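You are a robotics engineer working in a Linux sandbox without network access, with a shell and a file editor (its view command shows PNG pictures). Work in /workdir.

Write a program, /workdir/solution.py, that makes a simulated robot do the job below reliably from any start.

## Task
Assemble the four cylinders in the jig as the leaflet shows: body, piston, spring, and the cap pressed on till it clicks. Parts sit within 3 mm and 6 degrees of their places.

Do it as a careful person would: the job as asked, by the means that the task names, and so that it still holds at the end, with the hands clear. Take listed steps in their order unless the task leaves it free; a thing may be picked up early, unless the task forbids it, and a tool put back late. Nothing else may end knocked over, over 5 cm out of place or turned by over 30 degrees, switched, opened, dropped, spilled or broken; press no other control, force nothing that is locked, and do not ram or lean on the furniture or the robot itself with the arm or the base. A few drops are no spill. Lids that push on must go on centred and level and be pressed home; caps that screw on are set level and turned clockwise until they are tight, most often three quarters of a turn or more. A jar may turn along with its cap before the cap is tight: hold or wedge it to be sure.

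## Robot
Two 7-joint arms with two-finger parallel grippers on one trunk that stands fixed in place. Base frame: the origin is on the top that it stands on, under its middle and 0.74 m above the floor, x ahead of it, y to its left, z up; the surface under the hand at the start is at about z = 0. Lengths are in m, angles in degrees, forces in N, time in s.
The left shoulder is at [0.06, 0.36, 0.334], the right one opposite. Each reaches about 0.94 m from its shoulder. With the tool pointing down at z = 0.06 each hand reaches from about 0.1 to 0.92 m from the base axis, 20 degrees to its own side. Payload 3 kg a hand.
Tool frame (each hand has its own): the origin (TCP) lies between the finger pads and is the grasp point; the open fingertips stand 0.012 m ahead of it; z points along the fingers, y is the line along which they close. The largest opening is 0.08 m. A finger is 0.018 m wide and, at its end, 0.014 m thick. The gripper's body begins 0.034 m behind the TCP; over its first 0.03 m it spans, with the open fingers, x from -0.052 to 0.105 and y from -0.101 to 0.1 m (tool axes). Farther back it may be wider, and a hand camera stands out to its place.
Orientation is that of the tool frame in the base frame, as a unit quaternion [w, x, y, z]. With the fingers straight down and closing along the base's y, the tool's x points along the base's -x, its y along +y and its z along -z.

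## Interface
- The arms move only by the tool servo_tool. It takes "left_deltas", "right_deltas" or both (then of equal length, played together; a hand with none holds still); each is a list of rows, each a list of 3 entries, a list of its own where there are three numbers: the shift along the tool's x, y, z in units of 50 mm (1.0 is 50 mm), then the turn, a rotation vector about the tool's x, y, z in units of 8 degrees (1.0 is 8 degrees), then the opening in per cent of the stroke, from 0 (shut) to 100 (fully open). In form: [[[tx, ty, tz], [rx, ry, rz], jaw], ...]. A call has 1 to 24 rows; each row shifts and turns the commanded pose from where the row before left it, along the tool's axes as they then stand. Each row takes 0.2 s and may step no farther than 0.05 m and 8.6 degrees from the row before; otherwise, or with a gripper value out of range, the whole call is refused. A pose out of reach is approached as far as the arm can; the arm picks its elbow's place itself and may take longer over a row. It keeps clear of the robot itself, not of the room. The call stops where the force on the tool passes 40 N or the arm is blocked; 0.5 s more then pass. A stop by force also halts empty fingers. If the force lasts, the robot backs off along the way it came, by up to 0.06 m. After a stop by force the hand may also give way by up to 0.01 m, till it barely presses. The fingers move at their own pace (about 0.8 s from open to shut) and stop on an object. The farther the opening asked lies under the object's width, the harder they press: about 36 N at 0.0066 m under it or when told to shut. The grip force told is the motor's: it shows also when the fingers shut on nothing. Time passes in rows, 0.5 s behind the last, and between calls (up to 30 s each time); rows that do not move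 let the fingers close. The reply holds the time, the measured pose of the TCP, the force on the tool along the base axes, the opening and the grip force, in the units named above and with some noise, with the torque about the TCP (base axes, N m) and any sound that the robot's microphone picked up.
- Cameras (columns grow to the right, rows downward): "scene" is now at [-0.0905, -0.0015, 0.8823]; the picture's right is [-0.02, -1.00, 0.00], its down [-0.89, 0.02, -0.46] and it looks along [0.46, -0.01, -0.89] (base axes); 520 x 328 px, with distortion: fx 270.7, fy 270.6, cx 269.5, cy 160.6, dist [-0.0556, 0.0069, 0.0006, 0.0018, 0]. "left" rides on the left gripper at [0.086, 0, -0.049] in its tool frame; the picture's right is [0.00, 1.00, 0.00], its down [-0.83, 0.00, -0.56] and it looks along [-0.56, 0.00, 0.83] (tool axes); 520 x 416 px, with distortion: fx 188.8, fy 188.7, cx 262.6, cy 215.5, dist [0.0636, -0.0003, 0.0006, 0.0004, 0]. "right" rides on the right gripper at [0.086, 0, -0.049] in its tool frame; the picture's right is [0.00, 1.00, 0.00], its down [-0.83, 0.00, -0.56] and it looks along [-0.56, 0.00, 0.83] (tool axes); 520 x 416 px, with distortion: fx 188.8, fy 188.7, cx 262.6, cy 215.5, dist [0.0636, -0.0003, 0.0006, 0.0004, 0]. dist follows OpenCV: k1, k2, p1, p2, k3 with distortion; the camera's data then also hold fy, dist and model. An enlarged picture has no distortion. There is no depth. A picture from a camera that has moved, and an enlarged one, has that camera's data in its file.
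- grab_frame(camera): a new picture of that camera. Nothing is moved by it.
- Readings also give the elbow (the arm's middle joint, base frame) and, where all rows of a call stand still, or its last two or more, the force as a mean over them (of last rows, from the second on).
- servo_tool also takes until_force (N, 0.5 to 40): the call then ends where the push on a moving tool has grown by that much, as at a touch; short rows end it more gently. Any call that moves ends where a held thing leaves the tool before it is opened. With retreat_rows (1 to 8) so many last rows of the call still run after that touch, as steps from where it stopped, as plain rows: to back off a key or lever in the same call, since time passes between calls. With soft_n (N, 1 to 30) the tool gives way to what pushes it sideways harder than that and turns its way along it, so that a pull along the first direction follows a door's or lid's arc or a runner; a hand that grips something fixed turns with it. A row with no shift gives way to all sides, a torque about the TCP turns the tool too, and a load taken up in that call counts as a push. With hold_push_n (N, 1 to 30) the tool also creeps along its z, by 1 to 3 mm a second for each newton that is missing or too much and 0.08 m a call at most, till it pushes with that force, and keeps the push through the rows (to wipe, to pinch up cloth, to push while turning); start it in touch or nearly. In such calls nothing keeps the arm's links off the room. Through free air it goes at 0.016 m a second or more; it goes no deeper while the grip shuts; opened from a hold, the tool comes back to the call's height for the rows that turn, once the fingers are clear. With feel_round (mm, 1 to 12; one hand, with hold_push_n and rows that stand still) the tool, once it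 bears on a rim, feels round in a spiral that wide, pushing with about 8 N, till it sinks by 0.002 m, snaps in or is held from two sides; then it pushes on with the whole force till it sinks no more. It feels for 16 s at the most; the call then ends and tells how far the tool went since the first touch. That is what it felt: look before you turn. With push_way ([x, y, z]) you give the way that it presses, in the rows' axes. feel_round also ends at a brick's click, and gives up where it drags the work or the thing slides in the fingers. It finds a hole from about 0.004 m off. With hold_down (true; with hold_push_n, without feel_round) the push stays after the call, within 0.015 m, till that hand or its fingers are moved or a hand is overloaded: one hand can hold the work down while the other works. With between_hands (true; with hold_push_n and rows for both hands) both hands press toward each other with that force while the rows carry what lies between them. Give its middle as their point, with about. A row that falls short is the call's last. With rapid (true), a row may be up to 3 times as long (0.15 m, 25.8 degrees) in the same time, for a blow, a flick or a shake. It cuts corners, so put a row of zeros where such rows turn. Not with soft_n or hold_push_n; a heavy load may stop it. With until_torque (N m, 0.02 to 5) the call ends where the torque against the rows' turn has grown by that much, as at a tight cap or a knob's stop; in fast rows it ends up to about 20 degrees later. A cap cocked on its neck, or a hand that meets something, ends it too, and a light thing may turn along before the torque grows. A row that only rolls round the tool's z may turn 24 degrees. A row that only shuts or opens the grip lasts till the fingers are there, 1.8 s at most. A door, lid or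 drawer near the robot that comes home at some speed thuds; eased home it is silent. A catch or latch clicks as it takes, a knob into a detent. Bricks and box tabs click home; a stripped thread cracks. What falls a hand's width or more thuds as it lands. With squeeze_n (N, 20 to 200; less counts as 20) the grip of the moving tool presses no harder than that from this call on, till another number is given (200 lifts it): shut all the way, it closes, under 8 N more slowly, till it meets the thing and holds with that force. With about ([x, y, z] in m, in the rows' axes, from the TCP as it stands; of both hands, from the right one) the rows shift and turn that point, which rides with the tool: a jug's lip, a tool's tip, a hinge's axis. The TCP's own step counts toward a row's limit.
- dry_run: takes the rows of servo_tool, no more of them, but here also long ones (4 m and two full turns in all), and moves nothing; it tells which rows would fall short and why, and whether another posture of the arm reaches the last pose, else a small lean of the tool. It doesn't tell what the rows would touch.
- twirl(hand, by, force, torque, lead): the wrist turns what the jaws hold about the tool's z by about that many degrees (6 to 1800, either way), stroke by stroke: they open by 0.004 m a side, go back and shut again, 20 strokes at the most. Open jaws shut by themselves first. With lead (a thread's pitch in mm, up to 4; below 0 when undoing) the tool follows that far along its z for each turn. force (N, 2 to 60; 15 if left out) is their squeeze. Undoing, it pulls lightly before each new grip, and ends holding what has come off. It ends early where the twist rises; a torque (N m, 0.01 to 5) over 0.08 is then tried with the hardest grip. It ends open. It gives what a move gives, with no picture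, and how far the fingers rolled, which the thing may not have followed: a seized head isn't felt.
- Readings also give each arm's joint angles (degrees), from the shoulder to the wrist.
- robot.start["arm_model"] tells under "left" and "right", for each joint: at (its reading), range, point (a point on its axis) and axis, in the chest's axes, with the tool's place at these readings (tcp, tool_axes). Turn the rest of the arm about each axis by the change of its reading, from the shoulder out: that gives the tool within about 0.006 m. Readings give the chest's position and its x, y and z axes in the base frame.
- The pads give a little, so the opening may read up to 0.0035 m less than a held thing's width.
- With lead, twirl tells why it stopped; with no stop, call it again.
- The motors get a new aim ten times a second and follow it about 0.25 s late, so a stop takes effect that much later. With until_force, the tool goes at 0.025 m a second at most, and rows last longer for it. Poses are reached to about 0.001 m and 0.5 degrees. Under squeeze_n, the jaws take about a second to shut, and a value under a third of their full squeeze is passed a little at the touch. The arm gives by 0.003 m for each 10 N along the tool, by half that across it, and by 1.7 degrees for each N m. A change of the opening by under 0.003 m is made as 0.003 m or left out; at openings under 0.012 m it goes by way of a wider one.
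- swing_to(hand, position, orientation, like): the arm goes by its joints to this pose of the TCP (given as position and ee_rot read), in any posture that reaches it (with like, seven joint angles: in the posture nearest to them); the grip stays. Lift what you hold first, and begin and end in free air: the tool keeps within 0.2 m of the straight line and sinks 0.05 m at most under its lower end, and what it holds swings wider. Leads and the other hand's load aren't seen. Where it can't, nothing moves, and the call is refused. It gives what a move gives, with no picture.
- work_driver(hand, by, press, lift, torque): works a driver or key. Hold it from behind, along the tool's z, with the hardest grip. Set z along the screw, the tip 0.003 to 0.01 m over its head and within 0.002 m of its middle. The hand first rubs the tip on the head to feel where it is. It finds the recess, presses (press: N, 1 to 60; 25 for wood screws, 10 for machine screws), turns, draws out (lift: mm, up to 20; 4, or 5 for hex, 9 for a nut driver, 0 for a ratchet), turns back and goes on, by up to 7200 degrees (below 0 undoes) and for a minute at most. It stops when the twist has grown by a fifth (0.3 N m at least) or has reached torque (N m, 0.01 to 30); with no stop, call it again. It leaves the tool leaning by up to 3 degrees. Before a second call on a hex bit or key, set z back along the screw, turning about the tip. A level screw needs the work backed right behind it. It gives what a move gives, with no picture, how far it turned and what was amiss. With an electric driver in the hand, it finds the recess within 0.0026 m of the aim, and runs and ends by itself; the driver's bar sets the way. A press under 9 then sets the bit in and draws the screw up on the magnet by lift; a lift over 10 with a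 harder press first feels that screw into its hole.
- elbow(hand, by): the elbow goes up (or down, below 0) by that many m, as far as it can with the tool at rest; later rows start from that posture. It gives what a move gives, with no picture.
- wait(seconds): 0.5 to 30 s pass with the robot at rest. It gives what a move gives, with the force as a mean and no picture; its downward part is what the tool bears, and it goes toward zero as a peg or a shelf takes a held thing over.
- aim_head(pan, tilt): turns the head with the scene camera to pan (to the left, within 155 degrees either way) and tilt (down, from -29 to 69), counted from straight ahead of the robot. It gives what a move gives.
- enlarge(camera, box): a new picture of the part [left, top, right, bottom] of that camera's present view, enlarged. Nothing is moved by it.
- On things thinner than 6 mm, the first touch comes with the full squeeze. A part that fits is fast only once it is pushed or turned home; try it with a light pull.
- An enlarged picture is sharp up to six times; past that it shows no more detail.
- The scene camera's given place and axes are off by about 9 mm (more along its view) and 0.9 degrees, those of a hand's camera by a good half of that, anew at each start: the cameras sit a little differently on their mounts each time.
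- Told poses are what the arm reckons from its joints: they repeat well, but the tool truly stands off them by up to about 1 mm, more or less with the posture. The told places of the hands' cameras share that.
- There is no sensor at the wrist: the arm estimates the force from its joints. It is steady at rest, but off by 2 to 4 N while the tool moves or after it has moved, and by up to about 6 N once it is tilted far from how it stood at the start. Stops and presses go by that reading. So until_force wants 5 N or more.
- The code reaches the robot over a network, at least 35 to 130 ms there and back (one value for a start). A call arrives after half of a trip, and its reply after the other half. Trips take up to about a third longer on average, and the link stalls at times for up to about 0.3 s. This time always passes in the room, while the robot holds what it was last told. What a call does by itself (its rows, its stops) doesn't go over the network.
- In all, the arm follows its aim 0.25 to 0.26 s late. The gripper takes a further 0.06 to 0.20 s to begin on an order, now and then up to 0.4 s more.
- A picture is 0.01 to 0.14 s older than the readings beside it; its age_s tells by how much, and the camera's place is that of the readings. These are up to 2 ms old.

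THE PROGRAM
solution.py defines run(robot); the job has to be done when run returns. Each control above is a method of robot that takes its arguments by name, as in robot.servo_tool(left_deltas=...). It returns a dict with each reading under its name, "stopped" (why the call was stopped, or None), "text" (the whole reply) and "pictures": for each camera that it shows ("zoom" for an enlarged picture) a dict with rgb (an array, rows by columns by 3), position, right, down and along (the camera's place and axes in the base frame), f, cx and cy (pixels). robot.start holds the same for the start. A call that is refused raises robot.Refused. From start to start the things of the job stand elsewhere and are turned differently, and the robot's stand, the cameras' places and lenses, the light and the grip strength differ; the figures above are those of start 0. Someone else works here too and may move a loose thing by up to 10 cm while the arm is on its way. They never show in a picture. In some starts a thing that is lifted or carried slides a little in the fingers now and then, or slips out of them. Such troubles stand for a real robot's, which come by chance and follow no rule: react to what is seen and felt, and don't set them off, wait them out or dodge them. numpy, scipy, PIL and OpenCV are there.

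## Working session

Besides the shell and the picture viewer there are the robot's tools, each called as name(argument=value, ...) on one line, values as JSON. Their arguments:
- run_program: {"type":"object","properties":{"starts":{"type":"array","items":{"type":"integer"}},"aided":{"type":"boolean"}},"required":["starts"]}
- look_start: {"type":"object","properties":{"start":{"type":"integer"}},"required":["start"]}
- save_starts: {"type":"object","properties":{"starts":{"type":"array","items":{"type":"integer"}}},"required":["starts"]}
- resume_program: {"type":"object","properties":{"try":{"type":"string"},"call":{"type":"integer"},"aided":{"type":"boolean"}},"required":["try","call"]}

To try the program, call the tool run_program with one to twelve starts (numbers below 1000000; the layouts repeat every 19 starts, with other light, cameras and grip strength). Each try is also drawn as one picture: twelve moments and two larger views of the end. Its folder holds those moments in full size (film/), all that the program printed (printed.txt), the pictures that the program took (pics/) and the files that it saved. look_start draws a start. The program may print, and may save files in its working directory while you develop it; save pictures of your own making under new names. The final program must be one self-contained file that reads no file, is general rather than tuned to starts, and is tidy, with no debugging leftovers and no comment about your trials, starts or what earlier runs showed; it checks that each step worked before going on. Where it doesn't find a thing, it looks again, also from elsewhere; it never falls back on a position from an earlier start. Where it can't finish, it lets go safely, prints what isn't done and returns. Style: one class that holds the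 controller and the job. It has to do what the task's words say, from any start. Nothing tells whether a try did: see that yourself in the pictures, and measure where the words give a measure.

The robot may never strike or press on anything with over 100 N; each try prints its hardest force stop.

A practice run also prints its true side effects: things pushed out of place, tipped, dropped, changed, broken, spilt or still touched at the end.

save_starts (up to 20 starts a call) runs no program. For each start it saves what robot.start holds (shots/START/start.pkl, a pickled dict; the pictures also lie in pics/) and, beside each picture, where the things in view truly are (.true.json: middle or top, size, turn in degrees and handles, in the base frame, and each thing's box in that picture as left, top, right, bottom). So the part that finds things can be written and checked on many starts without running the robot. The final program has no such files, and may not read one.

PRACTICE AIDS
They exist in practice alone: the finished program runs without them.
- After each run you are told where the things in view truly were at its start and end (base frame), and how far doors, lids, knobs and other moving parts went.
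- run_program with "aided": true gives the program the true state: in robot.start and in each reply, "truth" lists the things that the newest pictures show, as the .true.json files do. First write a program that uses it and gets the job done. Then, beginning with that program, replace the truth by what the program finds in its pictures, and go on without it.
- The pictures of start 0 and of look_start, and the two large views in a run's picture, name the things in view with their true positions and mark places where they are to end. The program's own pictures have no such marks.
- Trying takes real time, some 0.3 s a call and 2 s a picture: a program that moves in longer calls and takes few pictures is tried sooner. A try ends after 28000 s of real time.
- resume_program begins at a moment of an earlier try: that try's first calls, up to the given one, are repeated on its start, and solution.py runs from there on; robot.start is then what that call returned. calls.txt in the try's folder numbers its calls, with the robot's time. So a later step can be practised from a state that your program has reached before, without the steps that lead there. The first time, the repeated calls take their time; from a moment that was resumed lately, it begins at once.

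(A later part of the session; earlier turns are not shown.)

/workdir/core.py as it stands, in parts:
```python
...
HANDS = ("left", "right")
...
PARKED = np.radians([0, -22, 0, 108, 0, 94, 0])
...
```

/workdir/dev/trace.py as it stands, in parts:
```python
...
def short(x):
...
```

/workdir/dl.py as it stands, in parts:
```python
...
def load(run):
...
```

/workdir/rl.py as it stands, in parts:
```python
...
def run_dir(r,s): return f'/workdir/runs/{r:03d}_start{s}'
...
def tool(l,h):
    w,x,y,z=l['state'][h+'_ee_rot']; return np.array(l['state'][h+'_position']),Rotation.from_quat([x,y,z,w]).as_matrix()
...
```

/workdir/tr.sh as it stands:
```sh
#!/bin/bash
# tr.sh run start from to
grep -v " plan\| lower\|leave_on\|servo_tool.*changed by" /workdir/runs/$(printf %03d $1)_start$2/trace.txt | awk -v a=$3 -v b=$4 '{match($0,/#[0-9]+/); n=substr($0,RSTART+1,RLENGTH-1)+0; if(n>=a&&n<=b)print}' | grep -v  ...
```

```bash
cd /workdir && dmesg 2>/dev/null | tail -5; cat /sys/fs/cgroup/memory.max /sys/fs/cgroup/memory.peak /sys/fs/cgroup/memory.events 2>/dev/null; uptime; ls -la --time-style=full-iso runs/022_start4/pics | tail -3; ls -la --time-style=full-iso runs/022_start6/pics | tail -3; ls -la --time-style=full-iso runs/022_start4/.link runs/022_start9/solution.py; df -h /workdir /tmp; du -sh runs; cat rl.py dl.py
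```

```text
 15:51:15 up  5:07,  0 users,  load average: 0.26, 1.27, 5.07
-rw-r--r-- 1 agent agent 276579 1970-01-01 00:00:00.000000000 +0000 128_right.png
-rw-r--r-- 1 agent agent    193 1970-01-01 00:00:00.000000000 +0000 129_zoom.json
-rw-r--r-- 1 agent agent 253384 1970-01-01 00:00:00.000000000 +0000 129_zoom.png
-rw-r--r-- 1 agent agent 227650 1970-01-01 00:00:00.000000000 +0000 134_right.png
-rw-r--r-- 1 agent agent    196 1970-01-01 00:00:00.000000000 +0000 135_zoom.json
-rw-r--r-- 1 agent agent 202834 1970-01-01 00:00:00.000000000 +0000 135_zoom.png
-rw-r--r-- 1 agent agent 89899 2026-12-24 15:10:24.915000335 +0000 runs/022_start9/solution.py

runs/022_start4/.link:
total 932
drwxr-xr-x 2 agent agent 4096 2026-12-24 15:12:46.740189755 +0000 .
drwxr-xr-x 4 agent agent 4096 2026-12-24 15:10:26.644184635 +0000 ..
-rw-r--r-- 1 agent agent 5461 1970-01-01 00:00:00.000000000 +0000 answer0
-rw-r--r-- 1 agent agent 4031 1970-01-01 00:00:00.000000000 +0000 answer1
-rw-r--r-- 1 agent agent 4037 1970-01-01 00:00:00.000000000 +0000 answer10
-rw-r--r-- 1 agent agent 4092 1970-01-01 00:00:00.000000000 +0000 answer100
-rw-r--r-- 1 agent agent 2461 1970-01-01 00:00:00.000000000 +0000 answer101
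-rw-r--r-- 1 agent agent 2539 1970-01-01 00:00:00.000000000 +0000 answer102
-rw-r--r-- 1 agent agent 4102 1970-01-01 00:00:00.000000000 +0000 answer103
-rw-r--r-- 1 agent agent 2461 1970-01-01 00:00:00.000000000 +0000 answer104
-rw-r--r-- 1 agent agent 2539 1970-01-01 00:00:00.000000000 +0000 answer105
-rw-r--r-- 1 agent agent 4102 1970-01-01 00:00:00.000000000 +0000 answer106
-rw-r--r-- 1 agent agent 2461 1970-01-01 00:00:00.000000000 +0000 answer107
-rw-r--r-- 1 agent agent 2539 1970-01-01 00:00:00.000000000 +0000 answer108
-rw-r--r-- 1 agent agent 4100 1970-01-01 00:00:00.000000000 +0000 answer109
-rw-r--r-- 1 agent agent 2458 1970-01-01 00:00:00.000000000 +0000 answer11
-rw-r--r-- 1 agent agent 2461 1970-01-01 00:00:00.000000000 +0000 answer110
-rw-r--r-- 1 agent agent 2539 1970-01-01 00:00:00.000000000 +0000 answer111
-rw-r--r-- 1 agent agent 4045 1970-01-01 00:00:00.000000000 +0000 answer12
-rw-r--r-- 1 agent agent 2458 1970-01-01 00:00:00.000000000 +0000 answer13
-rw-r--r-- 1 agent agent 4209 1970-01-01 00:00:00.000000000 +0000 answer14
-rw-r--r-- 1 agent agent 2459 1970-01-01 00:00:00.000000000 +0000 answer15
-rw-r--r-- 1 agent agent 4054 1970-01-01 00:00:00.000000000 +0000 answer16
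-rw-r--r-- 1 agent agent 2455 1970-01-01 00:00:00.000000000 +0000 answer17
-rw-r--r-- 1 agent agent 4204 1970-01-01 00:00:00.000000000 +0000 answer18
-rw-r--r-- 1 agent agent 4050 1970-01-01 00:00:00.000000000 +0000 answer19
-rw-r--r-- 1 agent agent 3614 1970-01-01 00:00:00.000000000 +0000 answer2
-rw-r--r-- 1 agent agent 3914 1970-01-01 00:00:00.000000000 +0000 answer20
-rw-r--r-- 1 agent agent 4050 1970-01-01 00:00:00.000000000 +0000 answer21
-rw-r--r-- 1 agent agent 2459 1970-01-01 00:00:00.000000000 +0000 answer22
-rw-r--r-- 1 agent agent 2539 1970-01-01 00:00:00.000000000 +0000 answer23
-rw-r--r-- 1 agent agent 4072 1970-01-01 00:00:00.000000000 +0000 answer24
-rw-r--r-- 1 agent agent 2459 1970-01-01 00:00:00.000000000 +0000 answer25
-rw-r--r-- 1 agent agent 2533 1970-01-01 00:00:00.000000000 +0000 answer26
-rw-r--r-- 1 agent agent 4062 1970-01-01 00:00:00.000000000 +0000 answer27
-rw-r--r-- 1 agent agent 2453 1970-01-01 00:00:00.000000000 +0000 answer28
-rw-r--r-- 1 agent agent 2533 1970-01-01 00:00:00.000000000 +0000 answer29
-rw-r--r-- 1 agent agent 2029 1970-01-01 00:00:00.000000000 +0000 answer3
-rw-r--r-- 1 agent agent 4048 1970-01-01 00:00:00.000000000 +0000 answer30
-rw-r--r-- 1 agent agent 2451 1970-01-01 00:00:00.000000000 +0000 answer31
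-rw-r--r-- 1 agent agent 2531 1970-01-01 00:00:00.000000000 +0000 answer32
-rw-r--r-- 1 agent agent 4082 1970-01-01 00:00:00.000000000 +0000 answer33
-rw-r--r-- 1 agent agent 2455 1970-01-01 00:00:00.000000000 +0000 answer34
-rw-r--r-- 1 agent agent 2535 1970-01-01 00:00:00.000000000 +0000 answer35
-rw-r--r-- 1 agent agent 4086 1970-01-01 00:00:00.000000000 +0000 answer36
-rw-r--r-- 1 agent agent 2459 1970-01-01 00:00:00.000000000 +0000 answer37
-rw-r--r-- 1 agent agent 2539 1970-01-01 00:00:00.000000000 +0000 answer38
-rw-r--r-- 1 agent agent 4084 1970-01-01 00:00:00.000000000 +0000 answer39
-rw-r--r-- 1 agent agent 4045 1970-01-01 00:00:00.000000000 +0000 answer4
-rw-r--r-- 1 agent agent 2459 1970-01-01 00:00:00.000000000 +0000 answer40
-rw-r--r-- 1 agent agent 2539 1970-01-01 00:00:00.000000000 +0000 answer41
-rw-r--r-- 1 agent agent 4068 1970-01-01 00:00:00.000000000 +0000 answer42
-rw-r--r-- 1 agent agent 2456 1970-01-01 00:00:00.000000000 +0000 answer43
-rw-r--r-- 1 agent agent 2536 1970-01-01 00:00:00.000000000 +0000 answer44
-rw-r--r-- 1 agent agent 4069 1970-01-01 00:00:00.000000000 +0000 answer45
-rw-r--r-- 1 agent agent 2466 1970-01-01 00:00:00.000000000 +0000 answer46
-rw-r--r-- 1 agent agent 2546 1970-01-01 00:00:00.000000000 +0000 answer47
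-rw-r--r-- 1 agent agent 4075 1970-01-01 00:00:00.000000000 +0000 answer48
-rw-r--r-- 1 agent agent 2468 1970-01-01 00:00:00.000000000 +0000 answer49
-rw-r--r-- 1 agent agent 2455 1970-01-01 00:00:00.000000000 +0000 answer5
-rw-r--r-- 1 agent agent 2548 1970-01-01 00:00:00.000000000 +0000 answer50
-rw-r--r-- 1 agent agent 4091 1970-01-01 00:00:00.000000000 +0000 answer51
-rw-r--r-- 1 agent agent 2466 1970-01-01 00:00:00.000000000 +0000 answer52
-rw-r--r-- 1 agent agent 2546 1970-01-01 00:00:00.000000000 +0000 answer53
-rw-r--r-- 1 agent agent 4069 1970-01-01 00:00:00.000000000 +0000 answer54
-rw-r--r-- 1 agent agent 2458 1970-01-01 00:00:00.000000000 +0000 answer55
-rw-r--r-- 1 agent agent 2538 1970-01-01 00:00:00.000000000 +0000 answer56
-rw-r--r-- 1 agent agent 3928 1970-01-01 00:00:00.000000000 +0000 answer57
-rw-r--r-- 1 agent agent 4076 1970-01-01 00:00:00.000000000 +0000 answer58
-rw-r--r-- 1 agent agent 2461 1970-01-01 00:00:00.000000000 +0000 answer59
-rw-r--r-- 1 agent agent 4044 1970-01-01 00:00:00.000000000 +0000 answer6
-rw-r--r-- 1 agent agent 4084 1970-01-01 00:00:00.000000000 +0000 answer60
-rw-r--r-- 1 agent agent 2455 1970-01-01 00:00:00.000000000 +0000 answer61
-rw-r--r-- 1 agent agent 4062 1970-01-01 00:00:00.000000000 +0000 answer62
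-rw-r--r-- 1 agent agent 2461 1970-01-01 00:00:00.000000000 +0000 answer63
-rw-r--r-- 1 agent agent 4070 1970-01-01 00:00:00.000000000 +0000 answer64
-rw-r--r-- 1 agent agent 2457 1970-01-01 00:00:00.000000000 +0000 answer65
-rw-r--r-- 1 agent agent 4078 1970-01-01 00:00:00.000000000 +0000 answer66
-rw-r--r-- 1 agent agent 2457 1970-01-01 00:00:00.000000000 +0000 answer67
-rw-r--r-- 1 agent agent 4066 1970-01-01 00:00:00.000000000 +0000 answer68
-rw-r--r-- 1 agent agent 2457 1970-01-01 00:00:00.000000000 +0000 answer69
-rw-r--r-- 1 agent agent 3925 1970-01-01 00:00:00.000000000 +0000 answer7
-rw-r--r-- 1 agent agent 4066 1970-01-01 00:00:00.000000000 +0000 answer70
-rw-r--r-- 1 agent agent 4230 1970-01-01 00:00:00.000000000 +0000 answer71
-rw-r--r-- 1 agent agent 4066 1970-01-01 00:00:00.000000000 +0000 answer72
-rw-r--r-- 1 agent agent 3928 1970-01-01 00:00:00.000000000 +0000 answer73
-rw-r--r-- 1 agent agent 4064 1970-01-01 00:00:00.000000000 +0000 answer74
-rw-r--r-- 1 agent agent 2461 1970-01-01 00:00:00.000000000 +0000 answer75
-rw-r--r-- 1 agent agent 2539 1970-01-01 00:00:00.000000000 +0000 answer76
-rw-r--r-- 1 agent agent 4072 1970-01-01 00:00:00.000000000 +0000 answer77
-rw-r--r-- 1 agent agent 2461 1970-01-01 00:00:00.000000000 +0000 answer78
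-rw-r--r-- 1 agent agent 2539 1970-01-01 00:00:00.000000000 +0000 answer79
-rw-r--r-- 1 agent agent 4049 1970-01-01 00:00:00.000000000 +0000 answer8
-rw-r--r-- 1 agent agent 4074 1970-01-01 00:00:00.000000000 +0000 answer80
-rw-r--r-- 1 agent agent 2461 1970-01-01 00:00:00.000000000 +0000 answer81
-rw-r--r-- 1 agent agent 2539 1970-01-01 00:00:00.000000000 +0000 answer82
-rw-r--r-- 1 agent agent 4076 1970-01-01 00:00:00.000000000 +0000 answer83
-rw-r--r-- 1 agent agent 2461 1970-01-01 00:00:00.000000000 +0000 answer84
-rw-r--r-- 1 agent agent 2539 1970-01-01 00:00:00.000000000 +0000 answer85
-rw-r--r-- 1 agent agent 4090 1970-01-01 00:00:00.000000000 +0000 answer86
-rw-r--r-- 1 agent agent 2461 1970-01-01 00:00:00.000000000 +0000 answer87
-rw-r--r-- 1 agent agent 2539 1970-01-01 00:00:00.000000000 +0000 answer88
-rw-r--r-- 1 agent agent 4088 1970-01-01 00:00:00.000000000 +0000 answer89
-rw-r--r-- 1 agent agent 2458 1970-01-01 00:00:00.000000000 +0000 answer9
-rw-r--r-- 1 agent agent 2461 1970-01-01 00:00:00.000000000 +0000 answer90
-rw-r--r-- 1 agent agent 2539 1970-01-01 00:00:00.000000000 +0000 answer91
-rw-r--r-- 1 agent agent 4074 1970-01-01 00:00:00.000000000 +0000 answer92
-rw-r--r-- 1 agent agent 3968 1970-01-01 00:00:00.000000000 +0000 answer93
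-rw-r--r-- 1 agent agent 4080 1970-01-01 00:00:00.000000000 +0000 answer94
-rw-r--r-- 1 agent agent 2461 1970-01-01 00:00:00.000000000 +0000 answer95
-rw-r--r-- 1 agent agent 2539 1970-01-01 00:00:00.000000000 +0000 answer96
-rw-r--r-- 1 agent agent 4076 1970-01-01 00:00:00.000000000 +0000 answer97
-rw-r--r-- 1 agent agent 2461 1970-01-01 00:00:00.000000000 +0000 answer98
-rw-r--r-- 1 agent agent 2539 1970-01-01 00:00:00.000000000 +0000 answer99
-rw-r--r-- 1 agent agent 1259 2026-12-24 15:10:26.666792281 +0000 call1
-rw-r--r-- 1 agent agent 1693 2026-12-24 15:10:38.260536620 +0000 call10
-rw-r--r-- 1 agent agent  644 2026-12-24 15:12:33.046531508 +0000 call100
-rw-r--r-- 1 agent agent   66 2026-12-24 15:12:34.078630207 +0000 call101
-rw-r--r-- 1 agent agent   91 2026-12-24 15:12:35.278068755 +0000 call102
-rw-r--r-- 1 agent agent  654 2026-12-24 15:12:36.255906437 +0000 call103
-rw-r--r-- 1 agent agent   66 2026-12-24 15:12:37.305183384 +0000 call104
-rw-r--r-- 1 agent agent   91 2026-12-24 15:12:39.465349905 +0000 call105
-rw-r--r-- 1 agent agent  631 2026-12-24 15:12:40.511158943 +0000 call106
-rw-r--r-- 1 agent agent   66 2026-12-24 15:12:41.735248390 +0000 call107
-rw-r--r-- 1 agent agent   90 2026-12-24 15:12:42.772189610 +0000 call108
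-rw-r--r-- 1 agent agent  786 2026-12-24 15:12:43.870875503 +0000 call109
-rw-r--r-- 1 agent agent   65 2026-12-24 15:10:39.861334844 +0000 call11
-rw-r--r-- 1 agent agent   66 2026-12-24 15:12:44.939325699 +0000 call110
-rw-r--r-- 1 agent agent   91 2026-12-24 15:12:46.040189729 +0000 call111
-rw-r--r-- 1 agent agent 1711 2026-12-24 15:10:41.015149666 +0000 call12
-rw-r--r-- 1 agent agent   65 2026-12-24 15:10:42.645282808 +0000 call13
-rw-r--r-- 1 agent agent 1706 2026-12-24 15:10:43.969505830 +0000 call14
-rw-r--r-- 1 agent agent   65 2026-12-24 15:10:45.588330963 +0000 call15
-rw-r--r-- 1 agent agent 1899 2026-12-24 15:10:46.693350407 +0000 call16
-rw-r--r-- 1 agent agent   65 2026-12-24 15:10:48.461201632 +0000 call17
-rw-r--r-- 1 agent agent  157 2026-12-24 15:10:50.543592338 +0000 call18
-rw-r--r-- 1 agent agent  257 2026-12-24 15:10:51.519668590 +0000 call19
-rw-r--r-- 1 agent agent 1814 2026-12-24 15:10:28.131832584 +0000 call2
-rw-r--r-- 1 agent agent  391 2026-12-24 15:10:52.118880994 +0000 call20
-rw-r--r-- 1 agent agent  412 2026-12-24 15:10:54.555541879 +0000 call21
-rw-r--r-- 1 agent agent   65 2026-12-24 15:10:55.723630889 +0000 call22
-rw-r--r-- 1 agent agent   89 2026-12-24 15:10:56.539942640 +0000 call23
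-rw-r--r-- 1 agent agent  660 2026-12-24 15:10:57.425056668 +0000 call24
-rw-r--r-- 1 agent agent   65 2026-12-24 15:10:58.321988644 +0000 call25
-rw-r--r-- 1 agent agent   89 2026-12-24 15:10:59.427104738 +0000 call26
-rw-r--r-- 1 agent agent  641 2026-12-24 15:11:00.393045361 +0000 call27
-rw-r--r-- 1 agent agent   65 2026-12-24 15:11:01.497357825 +0000 call28
-rw-r--r-- 1 agent agent   89 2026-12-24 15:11:02.436365659 +0000 call29
-rw-r--r-- 1 agent agent   66 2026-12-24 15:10:30.226120059 +0000 call3
-rw-r--r-- 1 agent agent  651 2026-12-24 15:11:03.528185983 +0000 call30
-rw-r--r-- 1 agent agent   65 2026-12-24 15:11:04.467655628 +0000 call31
-rw-r--r-- 1 agent agent   89 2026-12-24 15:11:05.418258051 +0000 call32
-rw-r--r-- 1 agent agent  508 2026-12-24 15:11:06.220186081 +0000 call33
-rw-r--r-- 1 agent agent   65 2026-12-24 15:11:07.177067786 +0000 call34
-rw-r--r-- 1 agent agent   89 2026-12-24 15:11:08.179785317 +0000 call35
-rw-r--r-- 1 agent agent  647 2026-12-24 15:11:09.090807062 +0000 call36
-rw-r--r-- 1 agent agent   65 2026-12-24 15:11:10.037242836 +0000 call37
-rw-r--r-- 1 agent agent   90 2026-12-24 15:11:11.392601125 +0000 call38
-rw-r--r-- 1 agent agent 1362 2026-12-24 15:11:12.520939778 +0000 call39
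-rw-r--r-- 1 agent agent 1986 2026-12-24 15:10:31.525096881 +0000 call4
-rw-r--r-- 1 agent agent   65 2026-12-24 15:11:14.265056884 +0000 call40
-rw-r--r-- 1 agent agent   90 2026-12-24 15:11:15.373042818 +0000 call41
-rw-r--r-- 1 agent agent  799 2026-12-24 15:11:16.207193278 +0000 call42
-rw-r--r-- 1 agent agent   65 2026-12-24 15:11:17.291680313 +0000 call43
-rw-r--r-- 1 agent agent   89 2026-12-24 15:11:18.504935521 +0000 call44
-rw-r--r-- 1 agent agent 1299 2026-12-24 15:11:19.544901999 +0000 call45
-rw-r--r-- 1 agent agent   65 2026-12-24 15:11:21.098010497 +0000 call46
-rw-r--r-- 1 agent agent   90 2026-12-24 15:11:22.149164694 +0000 call47
-rw-r--r-- 1 agent agent  638 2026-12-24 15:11:23.002958603 +0000 call48
-rw-r--r-- 1 agent agent   65 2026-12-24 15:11:23.955073076 +0000 call49
-rw-r--r-- 1 agent agent   65 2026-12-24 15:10:33.470378885 +0000 call5
-rw-r--r-- 1 agent agent   89 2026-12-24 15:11:25.058533890 +0000 call50
-rw-r--r-- 1 agent agent  641 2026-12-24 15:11:26.093144359 +0000 call51
-rw-r--r-- 1 agent agent   65 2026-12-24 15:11:26.931551719 +0000 call52
-rw-r--r-- 1 agent agent   89 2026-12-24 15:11:27.794304387 +0000 call53
-rw-r--r-- 1 agent agent  785 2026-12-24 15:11:28.679804925 +0000 call54
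-rw-r--r-- 1 agent agent   65 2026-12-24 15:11:29.594130520 +0000 call55
-rw-r--r-- 1 agent agent   91 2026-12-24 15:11:30.805750708 +0000 call56
-rw-r--r-- 1 agent agent 1359 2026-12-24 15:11:31.881341604 +0000 call57
-rw-r--r-- 1 agent agent 2133 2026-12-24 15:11:33.358768296 +0000 call58
-rw-r--r-- 1 agent agent   66 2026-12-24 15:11:36.135663250 +0000 call59
-rw-r--r-- 1 agent agent  262 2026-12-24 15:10:34.609205097 +0000 call6
-rw-r--r-- 1 agent agent  621 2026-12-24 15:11:37.271626472 +0000 call60
-rw-r--r-- 1 agent agent   66 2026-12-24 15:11:38.128089991 +0000 call61
-rw-r--r-- 1 agent agent 1321 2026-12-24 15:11:39.735898036 +0000 call62
-rw-r--r-- 1 agent agent   66 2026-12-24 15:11:41.465603813 +0000 call63
-rw-r--r-- 1 agent agent 1874 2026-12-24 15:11:42.534958949 +0000 call64
-rw-r--r-- 1 agent agent   66 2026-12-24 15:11:45.100363596 +0000 call65
-rw-r--r-- 1 agent agent 1874 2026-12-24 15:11:46.964889945 +0000 call66
-rw-r--r-- 1 agent agent   66 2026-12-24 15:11:49.075883689 +0000 call67
-rw-r--r-- 1 agent agent 1378 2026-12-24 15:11:50.323231185 +0000 call68
-rw-r--r-- 1 agent agent   66 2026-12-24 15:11:51.850203934 +0000 call69
-rw-r--r-- 1 agent agent  384 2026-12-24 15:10:35.183256733 +0000 call7
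-rw-r--r-- 1 agent agent  210 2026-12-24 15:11:53.627561008 +0000 call70
-rw-r--r-- 1 agent agent  158 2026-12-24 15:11:54.351370434 +0000 call71
-rw-r--r-- 1 agent agent  254 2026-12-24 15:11:55.156473816 +0000 call72
-rw-r--r-- 1 agent agent  389 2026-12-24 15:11:55.787665329 +0000 call73
-rw-r--r-- 1 agent agent  412 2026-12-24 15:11:58.982620298 +0000 call74
-rw-r--r-- 1 agent agent   66 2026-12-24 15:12:01.261464723 +0000 call75
-rw-r--r-- 1 agent agent   91 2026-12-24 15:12:03.067765495 +0000 call76
-rw-r--r-- 1 agent agent  661 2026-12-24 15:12:04.373388617 +0000 call77
-rw-r--r-- 1 agent agent   66 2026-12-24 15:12:05.335402370 +0000 call78
-rw-r--r-- 1 agent agent   90 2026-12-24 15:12:06.788821493 +0000 call79
-rw-r--r-- 1 agent agent  408 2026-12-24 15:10:36.236518380 +0000 call8
-rw-r--r-- 1 agent agent  660 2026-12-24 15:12:07.929968565 +0000 call80
-rw-r--r-- 1 agent agent   66 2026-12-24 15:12:08.859383210 +0000 call81
-rw-r--r-- 1 agent agent   91 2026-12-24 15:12:10.114619885 +0000 call82
-rw-r--r-- 1 agent agent  655 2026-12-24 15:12:11.171104942 +0000 call83
-rw-r--r-- 1 agent agent   66 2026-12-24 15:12:12.937018857 +0000 call84
-rw-r--r-- 1 agent agent   90 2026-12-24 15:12:14.263359818 +0000 call85
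-rw-r--r-- 1 agent agent  641 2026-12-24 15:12:15.500879234 +0000 call86
-rw-r--r-- 1 agent agent   66 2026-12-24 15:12:16.857986203 +0000 call87
-rw-r--r-- 1 agent agent   90 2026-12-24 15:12:18.209444262 +0000 call88
-rw-r--r-- 1 agent agent  649 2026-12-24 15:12:19.349234634 +0000 call89
-rw-r--r-- 1 agent agent   65 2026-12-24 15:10:37.294807567 +0000 call9
-rw-r--r-- 1 agent agent   66 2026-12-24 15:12:20.368878114 +0000 call90
-rw-r--r-- 1 agent agent   91 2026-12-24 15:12:22.179638926 +0000 call91
-rw-r--r-- 1 agent agent  263 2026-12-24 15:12:23.448188904 +0000 call92
-rw-r--r-- 1 agent agent  392 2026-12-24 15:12:24.799030870 +0000 call93
-rw-r--r-- 1 agent agent  409 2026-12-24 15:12:25.939203012 +0000 call94
-rw-r--r-- 1 agent agent   66 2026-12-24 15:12:27.089286483 +0000 call95
-rw-r--r-- 1 agent agent   91 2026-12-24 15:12:28.360196057 +0000 call96
-rw-r--r-- 1 agent agent  799 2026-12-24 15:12:29.388539796 +0000 call97
-rw-r--r-- 1 agent agent   66 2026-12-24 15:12:31.055876677 +0000 call98
-rw-r--r-- 1 agent agent   91 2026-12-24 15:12:32.124903453 +0000 call99
-rw-r--r-- 1 agent agent    5 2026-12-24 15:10:25.705646198 +0000 pid
-rw-r--r-- 1 agent agent    0 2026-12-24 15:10:26.544184631 +0000 up
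Filesystem      Size  Used Avail Use% Mounted on
/dev/vda        252G  5.3G   76G   7% /
/dev/vda        252G  5.3G   76G   7% /
3.1G	runs
from t12 import *
import core,glob,os
exec(open('/workdir/dev/trace.py').read().split('def run')[0])
def run_dir(r,s): return f'/workdir/runs/{r:03d}_start{s}'
def calls(L,name): return [l for l in L if l.get('call')==name]
def pics(L,c,tag=None):
    M={l['hand']:l['mount'] for l in L if l.get('note') and 'mount' in l}; out=[]
    for l in L:
        if 'pic' in l and c['n0']<l['n']<=c['n'] and (tag is None or l['tag']==tag):
            v=make_view(l['pic'],M.get(l['cam'],np.zeros(6))); v.l=l; out.append(v)
    return out
def tool(l,h):
    w,x,y,z=l['state'][h+'_ee_rot']; return np.array(l['state'][h+'_position']),Rotation.from_quat([x,y,z,w]).as_matrix()
def draw(v,things,s=1):
    im=bgr(v,s); p,_=outline(things,v.place)
    for u in project(v,p): cv2.circle(im,tuple(np.int32(np.rint(((u+0.5)*s-0.5)*16))),8,(0,0,255),-1,cv2.LINE_AA,4)
    return im
def nearest(l,th):
    c=[t for t in l['truth'] or [] if NAMES.get(t['name'])==th.name]
    return min(c,key=lambda t:np.linalg.norm(t['centre']-middle_of(th))) if c else None
class Fake:
    class Refused(Exception): pass
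    def __init__(s,k): s.start=pickle.load(open(f'/workdir/shots/{k%19}/start.pkl','rb'))
import pickle,cv2,numpy as np,glob
np.set_printoptions(precision=4,suppress=True,linewidth=200)
def load(run):
    if isinstance(run,int): run=glob.glob(f'/workdir/runs/{run:03d}_*')[0]
    L=[]
    with open(run+'/log.pkl','rb') as f:
        while True:
            try: l=pickle.load(f)
            except Exception: break
            if 'pic' in l: l['pic']['rgb']=cv2.imdecode(l['pic']['rgb'],1)
            L.append(l)
    return L
def bgr(v,s=1):
    a=v.rgb if hasattr(v,'rgb') else v['pic']['rgb']
    im=np.ascontiguousarray(np.clip(a,0,255).astype(np.uint8)[...,::-1])
    return im if s==1 else cv2.resize(im,None,fx=s,fy=s,interpolation=cv2.INTER_CUBIC)
def views(L,tag,rigid=True):
    import core
    M={l['hand']:l['mount'] for l in L if l.get('note') and 'mount' in l}
    out=[]
    for l in L:
        if l.get('tag')==tag and 'pic' in l:
            v=core.make_view(l['pic'],M.get(l['cam'],np.zeros(6))); v.l=l; out.append(v)
    return out
def jigs(L): return {l['hand']:l['jig'] for l in L if l.get('note') and 'jig' in l}
def ortho(v,low,high,z,step):
    import core
    g=core.level_grid(low,high,z,step); u=core.project(v,g)
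    im=core.sample(v.rgb,u)*core.in_picture(v,u)[...,None]
    return np.ascontiguousarray(np.clip(im,0,255).astype(np.uint8)[::-1,::-1,::-1])

def recal(L):
    import core
    for l in L:
        if l.get('note') and 'mount' in l:
            l['mount'],l['jig']=core.fit_mount([v for v in views(L,'cal') if v.l['cam']==l['hand']],l['jig'])
    return L
```

```bash
cd /workdir && ./tr.sh 22 9 385 420; echo; ./tr.sh 22 11 155 170; echo; ./tr.sh 22 15 345 430
```

```text
    #392-395 t=680 measure[left, [<cap [278.5, -293.8, 3.7] UP>], 0.0180, -75.0000] -> [<cap [279.7, -294.7, 3.7] UP>] | off truth [0.7, -0.7, -0.3] tilt 0
          #395-396 t=682 withdraw[left] -> None
          #396-398 t=688 withdraw[left] -> None
        #395-398 t=688 travel[left, [276.6, -289.4, 59.5], R(yaw -60 tilt -20)] -> False
      #395-398 t=688 come_over[left, [276.6, -289.4, 39.5], R(yaw -60 tilt -20)] -> False
    #395-398 t=688 grip[<cap [279.7, -294.7, 3.7] UP>, left, [279.7, -294.7, 22.6], R(yaw -60 tilt -20)] -> None held None holds False
  #398-406 t=699 search_near[left, cap, [278.5, -293.8, 3.7]] -> None <cap [412.6, -273.7, 4.2] UP> <cap [211.2, -303.8, 3.9] UP> <cap [279.5, -294.7, 6.1] UP>
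#388-406 t=699 add_part[1] -> None stacks [4, 3, 3, 3] clicked [0]
    #407-409 t=706 measure[left, [<cap [279.5, -294.7, 6.1] UP>], 0.0180, -45.0000] -> [<cap [279.5, -294.7, 6.1] UP>] | off truth [0.5, -0.7, 2.1] tilt 0
    #409-414 t=720 grip[<cap [279.5, -294.7, 6.1] UP>, left, [279.5, -294.7, 25.4], R(yaw -45 tilt 30)] -> None held <cap [-9.4, 0.0, 16.8] ax[0.51, -0.0, -0.86]> holds True
    #414-418 t=727 measure[left, [<red body [248.3, 114.9, 14.0] UP>, <black piston [248.3, 114.9, 17.0] UP>], 0.0060, -75.0383] -> [<red body [248.7, 114.1, 14.0] UP>, <black piston [248.7, 114.1, 17.0] UP>] | off truth [-0.3, 0.
  #414-423 t=737 insert[left, 1] -> True
#406-426 t=740 add_part[1] -> None stacks [4, 4, 3, 3] clicked [0]

  #158 servo_tool t=200.2 left p=[0.2962, 0.1158, 0.0437] F=[0.3, 1.3, 2.3] op=0.0388/26.8 q=[ 44.  12.   2. 156.  10.  26.   8.] stop=stopped in row 3 (left hand): it sank and bears again, or is held from ['the left tool went sin
  #166 servo_tool t=223.6 right p=[0.4217, 0.3453, 0.1166] F=[-1.5, 0.1, -0.6] op=0.0532/0.0 q=[ 41.  78.  55.  41. -47.  78.  88.] stop=None ['the right wrist leant on something, up to 7 N']
          #166-168 t=230 withdraw[right] -> None
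    #163-171 t=239 measure[right, [<silver body [357.3, 396.0, 4.3] UP>], 0.0180, 30.0000] -> [<silver body [357.0, 397.2, 4.3] UP>] | off truth [0.0, 1.2, -0.2] tilt 0
#161-186 t=265 add_part[2] -> None stacks [1, 1, 1, 0] clicked []

    #345-347 t=534 measure[right, [<silver body [297.3, 47.4, 14.0] UP>, <black piston [297.3, 47.4, 17.0] UP>], 0.0060, 119.9997] -> [<silver body [297.1, 46.5, 14.0] UP>, <black piston [297.1, 46.5, 17.0] UP>] | off truth [-0.9,
  #345-352 t=543 insert[right, 2] -> True
    #356-358 t=551 measure[right, [<spring [467.4, 49.5, 7.0] ax[-0.99, 0.1, 0.0]>], 0.0180, 174.0011] -> [<spring [466.2, 48.7, 7.0] ax[-0.99, 0.14, 0.0]>] | off truth [-0.7, 1.6, 0.0] tilt 90
    #358-363 t=562 grip[<spring [466.2, 48.7, 7.0] ax[-0.99, 0.14, 0.0]>, right, [456.3, 50.1, 16.4], R(yaw 172 tilt 42)] -> None held None holds False
  #363-371 t=574 search_near[right, spring, [467.4, 49.5, 7.0]] -> None <spring [453.6, 49.0, 7.0] ax[1.0, -0.07, 0.0]>
#355-371 t=574 add_part[3] -> None stacks [3, 3, 3, 2] clicked []
    #375-377 t=586 measure[left, [<spring [453.6, 49.0, 7.0] ax[1.0, -0.07, 0.0]>], 0.0180, -3.9989] -> [<spring [467.5, 48.3, 7.0] ax[-0.99, 0.1, 0.0]>] | off truth [0.5, 1.1, 0.0] tilt 90
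    #377-384 t=601 grip[<spring [467.5, 48.3, 7.0] ax[-0.99, 0.1, 0.0]>, left, [453.5, 49.8, 15.9], R(yaw -6 tilt -20)] -> None held None holds False
  #384-393 t=611 search_near[left, spring, [453.6, 49.0, 7.0]] -> None <spring [454.2, 48.2, 7.0] ax[1.0, -0.07, 0.0]>
#371-393 t=611 add_part[3] -> None stacks [3, 3, 3, 2] clicked []
    #395-397 t=622 measure[right, [<spring [454.2, 48.2, 7.0] ax[1.0, -0.07, 0.0]>], 0.0180, -3.9989] -> [<spring [453.7, 47.6, 7.0] ax[1.0, -0.07, 0.0]>] | off truth [0.7, -0.9, 0.0] tilt 90
    #397-402 t=632 grip[<spring [453.7, 47.6, 7.0] ax[1.0, -0.07, 0.0]>, right, [453.7, 47.6, 15.9], R(yaw -4 tilt -20)] -> None held None holds False
  #402-410 t=640 search_near[right, spring, [454.2, 48.2, 7.0]] -> None <spring [466.6, 49.2, 7.0] ax[-0.99, 0.1, 0.0]>
#393-410 t=640 add_part[3] -> None stacks [3, 3, 3, 2] clicked []
    #413-417 t=656 measure[left, [<spring [466.6, 49.2, 7.0] ax[-0.99, 0.1, 0.0]>], 0.0180, 174.0011] -> [<spring [453.7, 46.2, 7.0] ax[1.0, -0.07, 0.0]>] | off truth [0.6, -2.3, 0.0] tilt 90
    #417-423 t=671 grip[<spring [453.7, 46.2, 7.0] ax[1.0, -0.07, 0.0]>, left, [457.6, 45.9, 16.4], R(yaw 176 tilt 42)] -> None held <spring [1.1, -0.0, 16.9] ax[-0.74, 0.0, -0.67]> holds True
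  #423-429 t=687 put_down[left] -> None
#410-429 t=687 add_part[3] -> None stacks [3, 3, 3, 2] clicked []
    #430-432 t=693 measure[left, [<spring [507.4, -24.0, 0.0] UP>], 0.0180, 15.0000] -> [<spring [502.2, -21.0, 0.0] UP>] | off truth [-0.8, 0.0, 0.0] tilt 180
#429-447 t=718 add_part[3] -> None stacks [3, 3, 3, 3] clicked []
```

```bash
cd /workdir && cat > seg.py <<'E'
import sys
from rl import *
r,s,a,b=map(int,sys.argv[1:5]); L=load(run_dir(r,s))
for l in L:
    if l.get('reply') and a<=l['n']<=b:
        st=l['state']; hs=[h for h in HANDS if abs(np.radians(st[h+'_joint angles'])-PARKED).max()>0.1] or ['left']
        extra=[x[:150] for x in st['text'].split('\n') if not x.startswith(('left','right','chest','head','time','truth','stops so far','hardest press'))]
        for h in hs: print(l['n'],l['what'][:5],st['time'],h[0],np.round(np.array(st[h+'_position'])*1e3,1),short(tool(l,h)[1]),'F',st[h+'_ft_force'],'op',st[h+'_opening'],st[h+'_grip_force'],'q',np.round(st[h+'_joint angles']).astype(int),*extra)
E
python3 seg.py 22 15 358 363; python3 seg.py 22 15 377 384; python3 seg.py 22 15 397 402;  python3 seg.py 22 15 417 423; echo; python3 seg.py 22 9 392 398; echo; python3 seg.py 22 11 160 171
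```

```text
359 servo 554.9 l [484.  359.7 558.4] R(yaw -0 tilt 0) F [1.4, 0.0, 0.6] op 0.08 0.0 q [-15 -22  12 108   4  94  -4]
359 servo 554.9 r [444.   51.3  49.6] R(yaw 171 tilt 42) F [2.0, 1.2, 2.5] op 0.0282 0.1 q [ 72  33 -21 125 -81  26 -40]
360 servo 556.4 l [484.  359.7 558.4] R(yaw -0 tilt 0) F [1.4, -0.1, 0.6] op 0.08 0.0 q [-15 -22  12 108   4  94  -4]
360 servo 556.4 r [444.2  51.3  30.2] R(yaw 172 tilt 42) F [2.2, 1.0, 1.9] op 0.0282 0.1 q [ 73  36 -22 123 -83  25 -37]
361 servo 559.1 l [484.  359.8 558.4] R(yaw -0 tilt 0) F [1.4, 0.0, 0.5] op 0.08 0.1 q [-15 -22  12 108   4  94  -4] stopped in row 9 (right hand): the force on the tool changed by as much as was asked; the commanded pose now lies on the row's line, as far along as t
361 servo 559.1 r [449.1  51.3  25. ] R(yaw 172 tilt 42) F [1.1, 0.9, 2.9] op 0.0282 0.0 q [ 73  37 -22 122 -83  24 -37] stopped in row 9 (right hand): the force on the tool changed by as much as was asked; the commanded pose now lies on the row's line, as far along as t
362 servo 560.0 l [484.  359.7 558.4] R(yaw -0 tilt 0) F [1.4, 0.0, 0.6] op 0.08 0.1 q [-15 -22  12 108   4  94  -4]
362 servo 560.0 r [449.3  51.3  25.1] R(yaw 172 tilt 42) F [1.4, 1.0, 2.7] op 0.0282 0.3 q [ 73  37 -22 122 -83  24 -37]
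363 servo 561.8 l [484.  359.7 558.4] R(yaw -0 tilt 0) F [1.5, 0.0, 0.5] op 0.08 0.0 q [-15 -22  12 108   4  94  -4]
363 servo 561.8 r [432.4  53.5  58. ] R(yaw 172 tilt 42) F [2.4, 0.8, 1.0] op 0.0282 0.1 q [ 74  31 -22 126 -81  27 -40]
378 servo 588.0 l [539.6  42.9 156.8] R(yaw -4 tilt 8) F [1.4, 0.4, 0.8] op 0.027 0.1 q [  5  24  29 116 -10  50  35]
379 swing 592.0 l [446.9  50.6 150.2] R(yaw -6 tilt -20) F [3.2, -0.2, -0.3] op 0.027 0.0 q [110  18 -65 148  18   9  26]
380 servo 593.7 l [448.3  49.6  52.5] R(yaw -6 tilt -20) F [0.4, -0.3, 1.1] op 0.027 0.1 q [ 75  29 -26 144  27  -4  20]
381 servo 595.4 l [447.   50.4  32.8] R(yaw -6 tilt -20) F [0.9, 1.1, 1.4] op 0.027 0.1 q [ 71  32 -22 143  28  -8  20]
382 servo 598.2 l [449.8  50.4  24.7] R(yaw -6 tilt -20) F [2.4, -0.5, 2.5] op 0.027 0.0 q [ 68  33 -20 142  27  -9  20] stopped in row 10 (left hand): the force on the tool changed by as much as was asked; the commanded pose now lies on the row's line, as far along as t
383 servo 599.1 l [449.8  50.3  25.7] R(yaw -6 tilt -20) F [2.8, -0.4, 0.8] op 0.027 0.1 q [ 68  33 -20 142  27  -9  20]
384 servo 600.8 l [441.6  51.4  62.8] R(yaw -6 tilt -20) F [2.8, 0.5, 2.0] op 0.027 0.1 q [ 77  27 -28 146  27  -4  19]
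398 servo 624.4 l [482.  358.1 560.1] R(yaw 0 tilt -0) F [0.7, 0.5, 0.5] op 0.0797 0.0 q [ 18 -23 -14 108  -5  94   6]
398 servo 624.4 r [447.6  47.9  53.1] R(yaw -4 tilt -20) F [1.1, 0.7, 1.5] op 0.0273 0.0 q [ 53  30  -8 127 -48  15  96]
399 servo 626.1 l [482.  358.2 560.1] R(yaw 0 tilt -0) F [0.7, 0.5, 0.6] op 0.0797 0.1 q [ 18 -23 -14 108  -5  94   6]
399 servo 626.1 r [447.6  47.4  32.8] R(yaw -4 tilt -20) F [-0.7, 1.4, 2.4] op 0.0273 0.0 q [ 54  33  -9 126 -49  14  98]
400 servo 629.1 l [481.9 358.2 560.2] R(yaw 0 tilt -0) F [0.7, 0.5, 0.6] op 0.0797 0.0 q [ 18 -23 -14 108  -5  94   6] stopped in row 11 (right hand): the force on the tool changed by as much as was asked; the commanded pose now lies on the row's line, as far along as 
400 servo 629.1 r [451.9  48.   24.5] R(yaw -4 tilt -20) F [-0.6, 2.1, 2.2] op 0.0273 0.1 q [ 54  34 -10 125 -49  14  98] stopped in row 11 (right hand): the force on the tool changed by as much as was asked; the commanded pose now lies on the row's line, as far along as 
401 servo 630.0 l [482.  358.2 560.2] R(yaw 0 tilt -0) F [0.6, 0.5, 0.6] op 0.0797 0.1 q [ 18 -23 -14 108  -5  94   6]
401 servo 630.0 r [451.2  47.6  25.5] R(yaw -4 tilt -20) F [0.0, 1.5, 1.2] op 0.0273 0.0 q [ 54  34 -10 125 -49  14  98]
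402 servo 631.8 l [482.  358.2 560.1] R(yaw 0 tilt -0) F [0.7, 0.5, 0.6] op 0.0797 0.0 q [ 18 -23 -14 108  -5  94   6]
402 servo 631.8 r [442.7  47.9  62.3] R(yaw -4 tilt -20) F [1.3, -0.1, -0.9] op 0.0273 0.0 q [ 54  28  -8 128 -47  16  96]
418 servo 661.3 l [446.3  46.2  49.6] R(yaw 176 tilt 42) F [2.1, 2.5, 2.0] op 0.0267 0.0 q [  57   25  -15  135 -123   23  -20]
418 servo 661.3 r [ 483.7 -361.   560.2] R(yaw 0 tilt -0) F [-0.1, 0.9, 2.0] op 0.0797 0.1 q [  7 -22  -6 108  -2  94   2]
419 servo 662.8 l [446.   47.   30.6] R(yaw 176 tilt 42) F [0.5, 1.7, 1.3] op 0.0267 0.0 q [  56   28  -14  134 -125   24  -17]
419 servo 662.8 r [ 483.7 -361.   560.2] R(yaw 0 tilt -0) F [-0.2, 0.7, 2.0] op 0.0797 0.1 q [  7 -22  -6 108  -2  94   2]
420 servo 666.7 l [455.6  46.8  17.5] R(yaw 176 tilt 42) F [1.0, 2.1, 0.3] op 0.0267 0.0 q [  55   31  -14  132 -126   24  -16] stopped in row 15 (left hand): the force on the tool changed by as much as was asked; the commanded pose now lies on the row's line, as far along as t
420 servo 666.7 r [ 483.7 -360.9  560.2] R(yaw 0 tilt -0) F [-0.1, 0.7, 1.8] op 0.0797 0.0 q [  7 -22  -6 108  -2  94   2] stopped in row 15 (left hand): the force on the tool changed by as much as was asked; the commanded pose now lies on the row's line, as far along as t
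421 servo 667.6 l [455.6  46.8  18.8] R(yaw 176 tilt 42) F [0.1, 1.9, 0.3] op 0.0267 0.1 q [  55   31  -14  132 -126   24  -16]
421 servo 667.6 r [ 483.7 -360.9  560.2] R(yaw 0 tilt -0) F [0.0, 0.7, 1.8] op 0.0797 0.0 q [  7 -22  -6 108  -2  94   2]
422 servo 669.4 l [455.6  46.8  18.7] R(yaw 176 tilt 42) F [0.6, 2.0, 0.0] op 0.0124 27.7 q [  55   31  -14  132 -125   24  -17]
422 servo 669.4 r [ 483.7 -360.9  560.2] R(yaw 0 tilt -0) F [0.1, 0.8, 1.8] op 0.0797 0.1 q [  7 -22  -6 108  -2  94   2]
423 servo 671.4 l [438.8  47.8  51. ] R(yaw 176 tilt 42) F [2.7, 0.4, -0.7] op 0.0124 28.3 q [  56   24  -14  137 -123   24  -20]
423 servo 671.4 r [ 483.7 -360.9  560.2] R(yaw 0 tilt -0) F [0.1, 0.8, 2.0] op 0.0797 0.2 q [  7 -22  -6 108  -2  94   2]

392 servo 670.2 l [483.4 360.1 559.7] R(yaw 0 tilt -0) F [0.0, 0.2, -0.5] op 0.0528 0.0 q [  1 -22   0 108   0  94   0]
393 servo 676.0 l [ 494.4 -229.   274.7] R(yaw -56 tilt 6) F [-1.0, 0.9, -1.4] op 0.0528 0.0 q [ 41  44  22  63 -15  82   4]
394 servo 679.5 l [ 298.1 -369.3  110.2] R(yaw -75 tilt 8) F [-1.3, -0.8, -1.2] op 0.0528 0.0 q [ 62  67  22  45 -21  78   3]
396 servo 682.4 l [ 321.6 -368.9  185.8] R(yaw -75 tilt 8) F [0.1, 0.0, -1.4] op 0.0528 0.0 q [ 65  71  20  27 -19  92  -1]
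397 servo 684.0 l [ 321.7 -366.5  215.9] R(yaw -75 tilt 8) F [0.8, 0.3, -0.8] op 0.0528 0.0 q [69 66  5 30 -5 92 -3]
398 swing 687.7 l [482.8 360.1 559.6] R(yaw -0 tilt 0) F [0.3, 0.1, -2.0] op 0.0528 0.1 q [  0 -22   0 108   0  94   0]

160 servo 203.9 l [296.4 115.9  83.2] R(yaw -27 tilt 14) F [1.3, 2.9, -0.8] op 0.0505 0.1 q [ 44   4   1 158   8  32  10]
160 servo 203.9 r [ 486.2 -358.9  558.8] R(yaw 0 tilt 0) F [-0.8, 0.8, 0.2] op 0.0502 0.0 q [ 19 -22 -14 108  -5  94   5]
162 servo 210.8 l [483.5 358.2 560.8] R(yaw -0 tilt 0) F [2.8, 1.8, 1.9] op 0.0505 0.0 q [ 22 -23 -16 108  -7  95   6]
162 servo 210.8 r [ 486.2 -359.   558.8] R(yaw 0 tilt 0) F [-0.7, 0.3, 0.2] op 0.0502 0.1 q [ 19 -22 -14 108  -5  94   5]
163 servo 212.5 l [483.4 358.3 560.8] R(yaw -0 tilt 0) F [2.9, 1.7, 1.9] op 0.0505 0.1 q [ 22 -23 -16 108  -7  95   6]
163 servo 212.5 r [ 486.1 -359.1  558.8] R(yaw 0 tilt 0) F [-0.8, 0.4, 0.2] op 0.0532 0.1 q [ 19 -22 -14 108  -5  94   5]
164 servo 218.4 l [483.4 358.4 560.8] R(yaw -0 tilt 0) F [2.2, 2.1, 2.0] op 0.0505 0.1 q [ 22 -23 -16 108  -7  95   6]
164 servo 218.4 r [507.6 265.2 303.3] R(yaw -12 tilt 5) F [-1.1, 0.3, 0.0] op 0.0532 0.0 q [50 50  7 46 -1 85 66]
165 servo 220.3 l [483.5 358.2 560.7] R(yaw -0 tilt 0) F [2.2, 2.3, 2.1] op 0.0505 0.1 q [ 22 -23 -16 108  -7  95   6]
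165 servo 220.3 r [487.  288.  282.5] R(yaw -13 tilt 6) F [-1.2, -0.2, 0.9] op 0.0532 0.0 q [52 54  7 43  0 85 69]
166 servo 223.6 l [483.4 358.2 560.6] R(yaw -0 tilt 0) F [1.3, 1.9, 1.5] op 0.0505 0.0 q [ 22 -23 -16 108  -7  95   6] the right wrist leant on something, up to 7 N
166 servo 223.6 r [421.7 345.3 116.6] R(yaw -15 tilt 8) F [-1.5, 0.1, -0.6] op 0.0532 0.0 q [ 41  78  55  41 -47  78  88] the right wrist leant on something, up to 7 N
167 servo 226.1 l [483.5 358.1 560.6] R(yaw -0 tilt 0) F [1.4, 1.9, 1.5] op 0.0505 0.1 q [ 22 -23 -16 108  -7  95   6]
167 servo 226.1 r [426.5 343.7 225.5] R(yaw -15 tilt 8) F [-1.6, -0.4, -0.3] op 0.0532 0.0 q [ 50  74  50  24 -40  92  83]
168 swing 230.2 l [483.5 358.  560.6] R(yaw -0 tilt 0) F [1.2, 1.7, 1.8] op 0.0505 0.1 q [ 22 -23 -16 108  -7  95   6]
169 servo 236.0 l [483.4 358.2 560.6] R(yaw -0 tilt 0) F [0.8, 1.9, 2.0] op 0.0505 0.1 q [ 22 -23 -16 108  -7  95   6]
169 servo 236.0 r [522.6 257.3 304.4] R(yaw -13 tilt 7) F [-1.3, -0.3, 0.4] op 0.0532 0.0 q [44 52 16 44 -6 86 68]
170 servo 238.7 l [483.5 358.  560.6] R(yaw -0 tilt 0) F [0.5, 2.0, 2.4] op 0.0505 0.1 q [ 22 -23 -16 108  -7  95   6]
170 servo 238.7 r [424.4 347.6 117.7] R(yaw -15 tilt 8) F [-2.1, 0.2, 1.4] op 0.0532 0.0 q [55 69 15 41 -7 73 78]
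```

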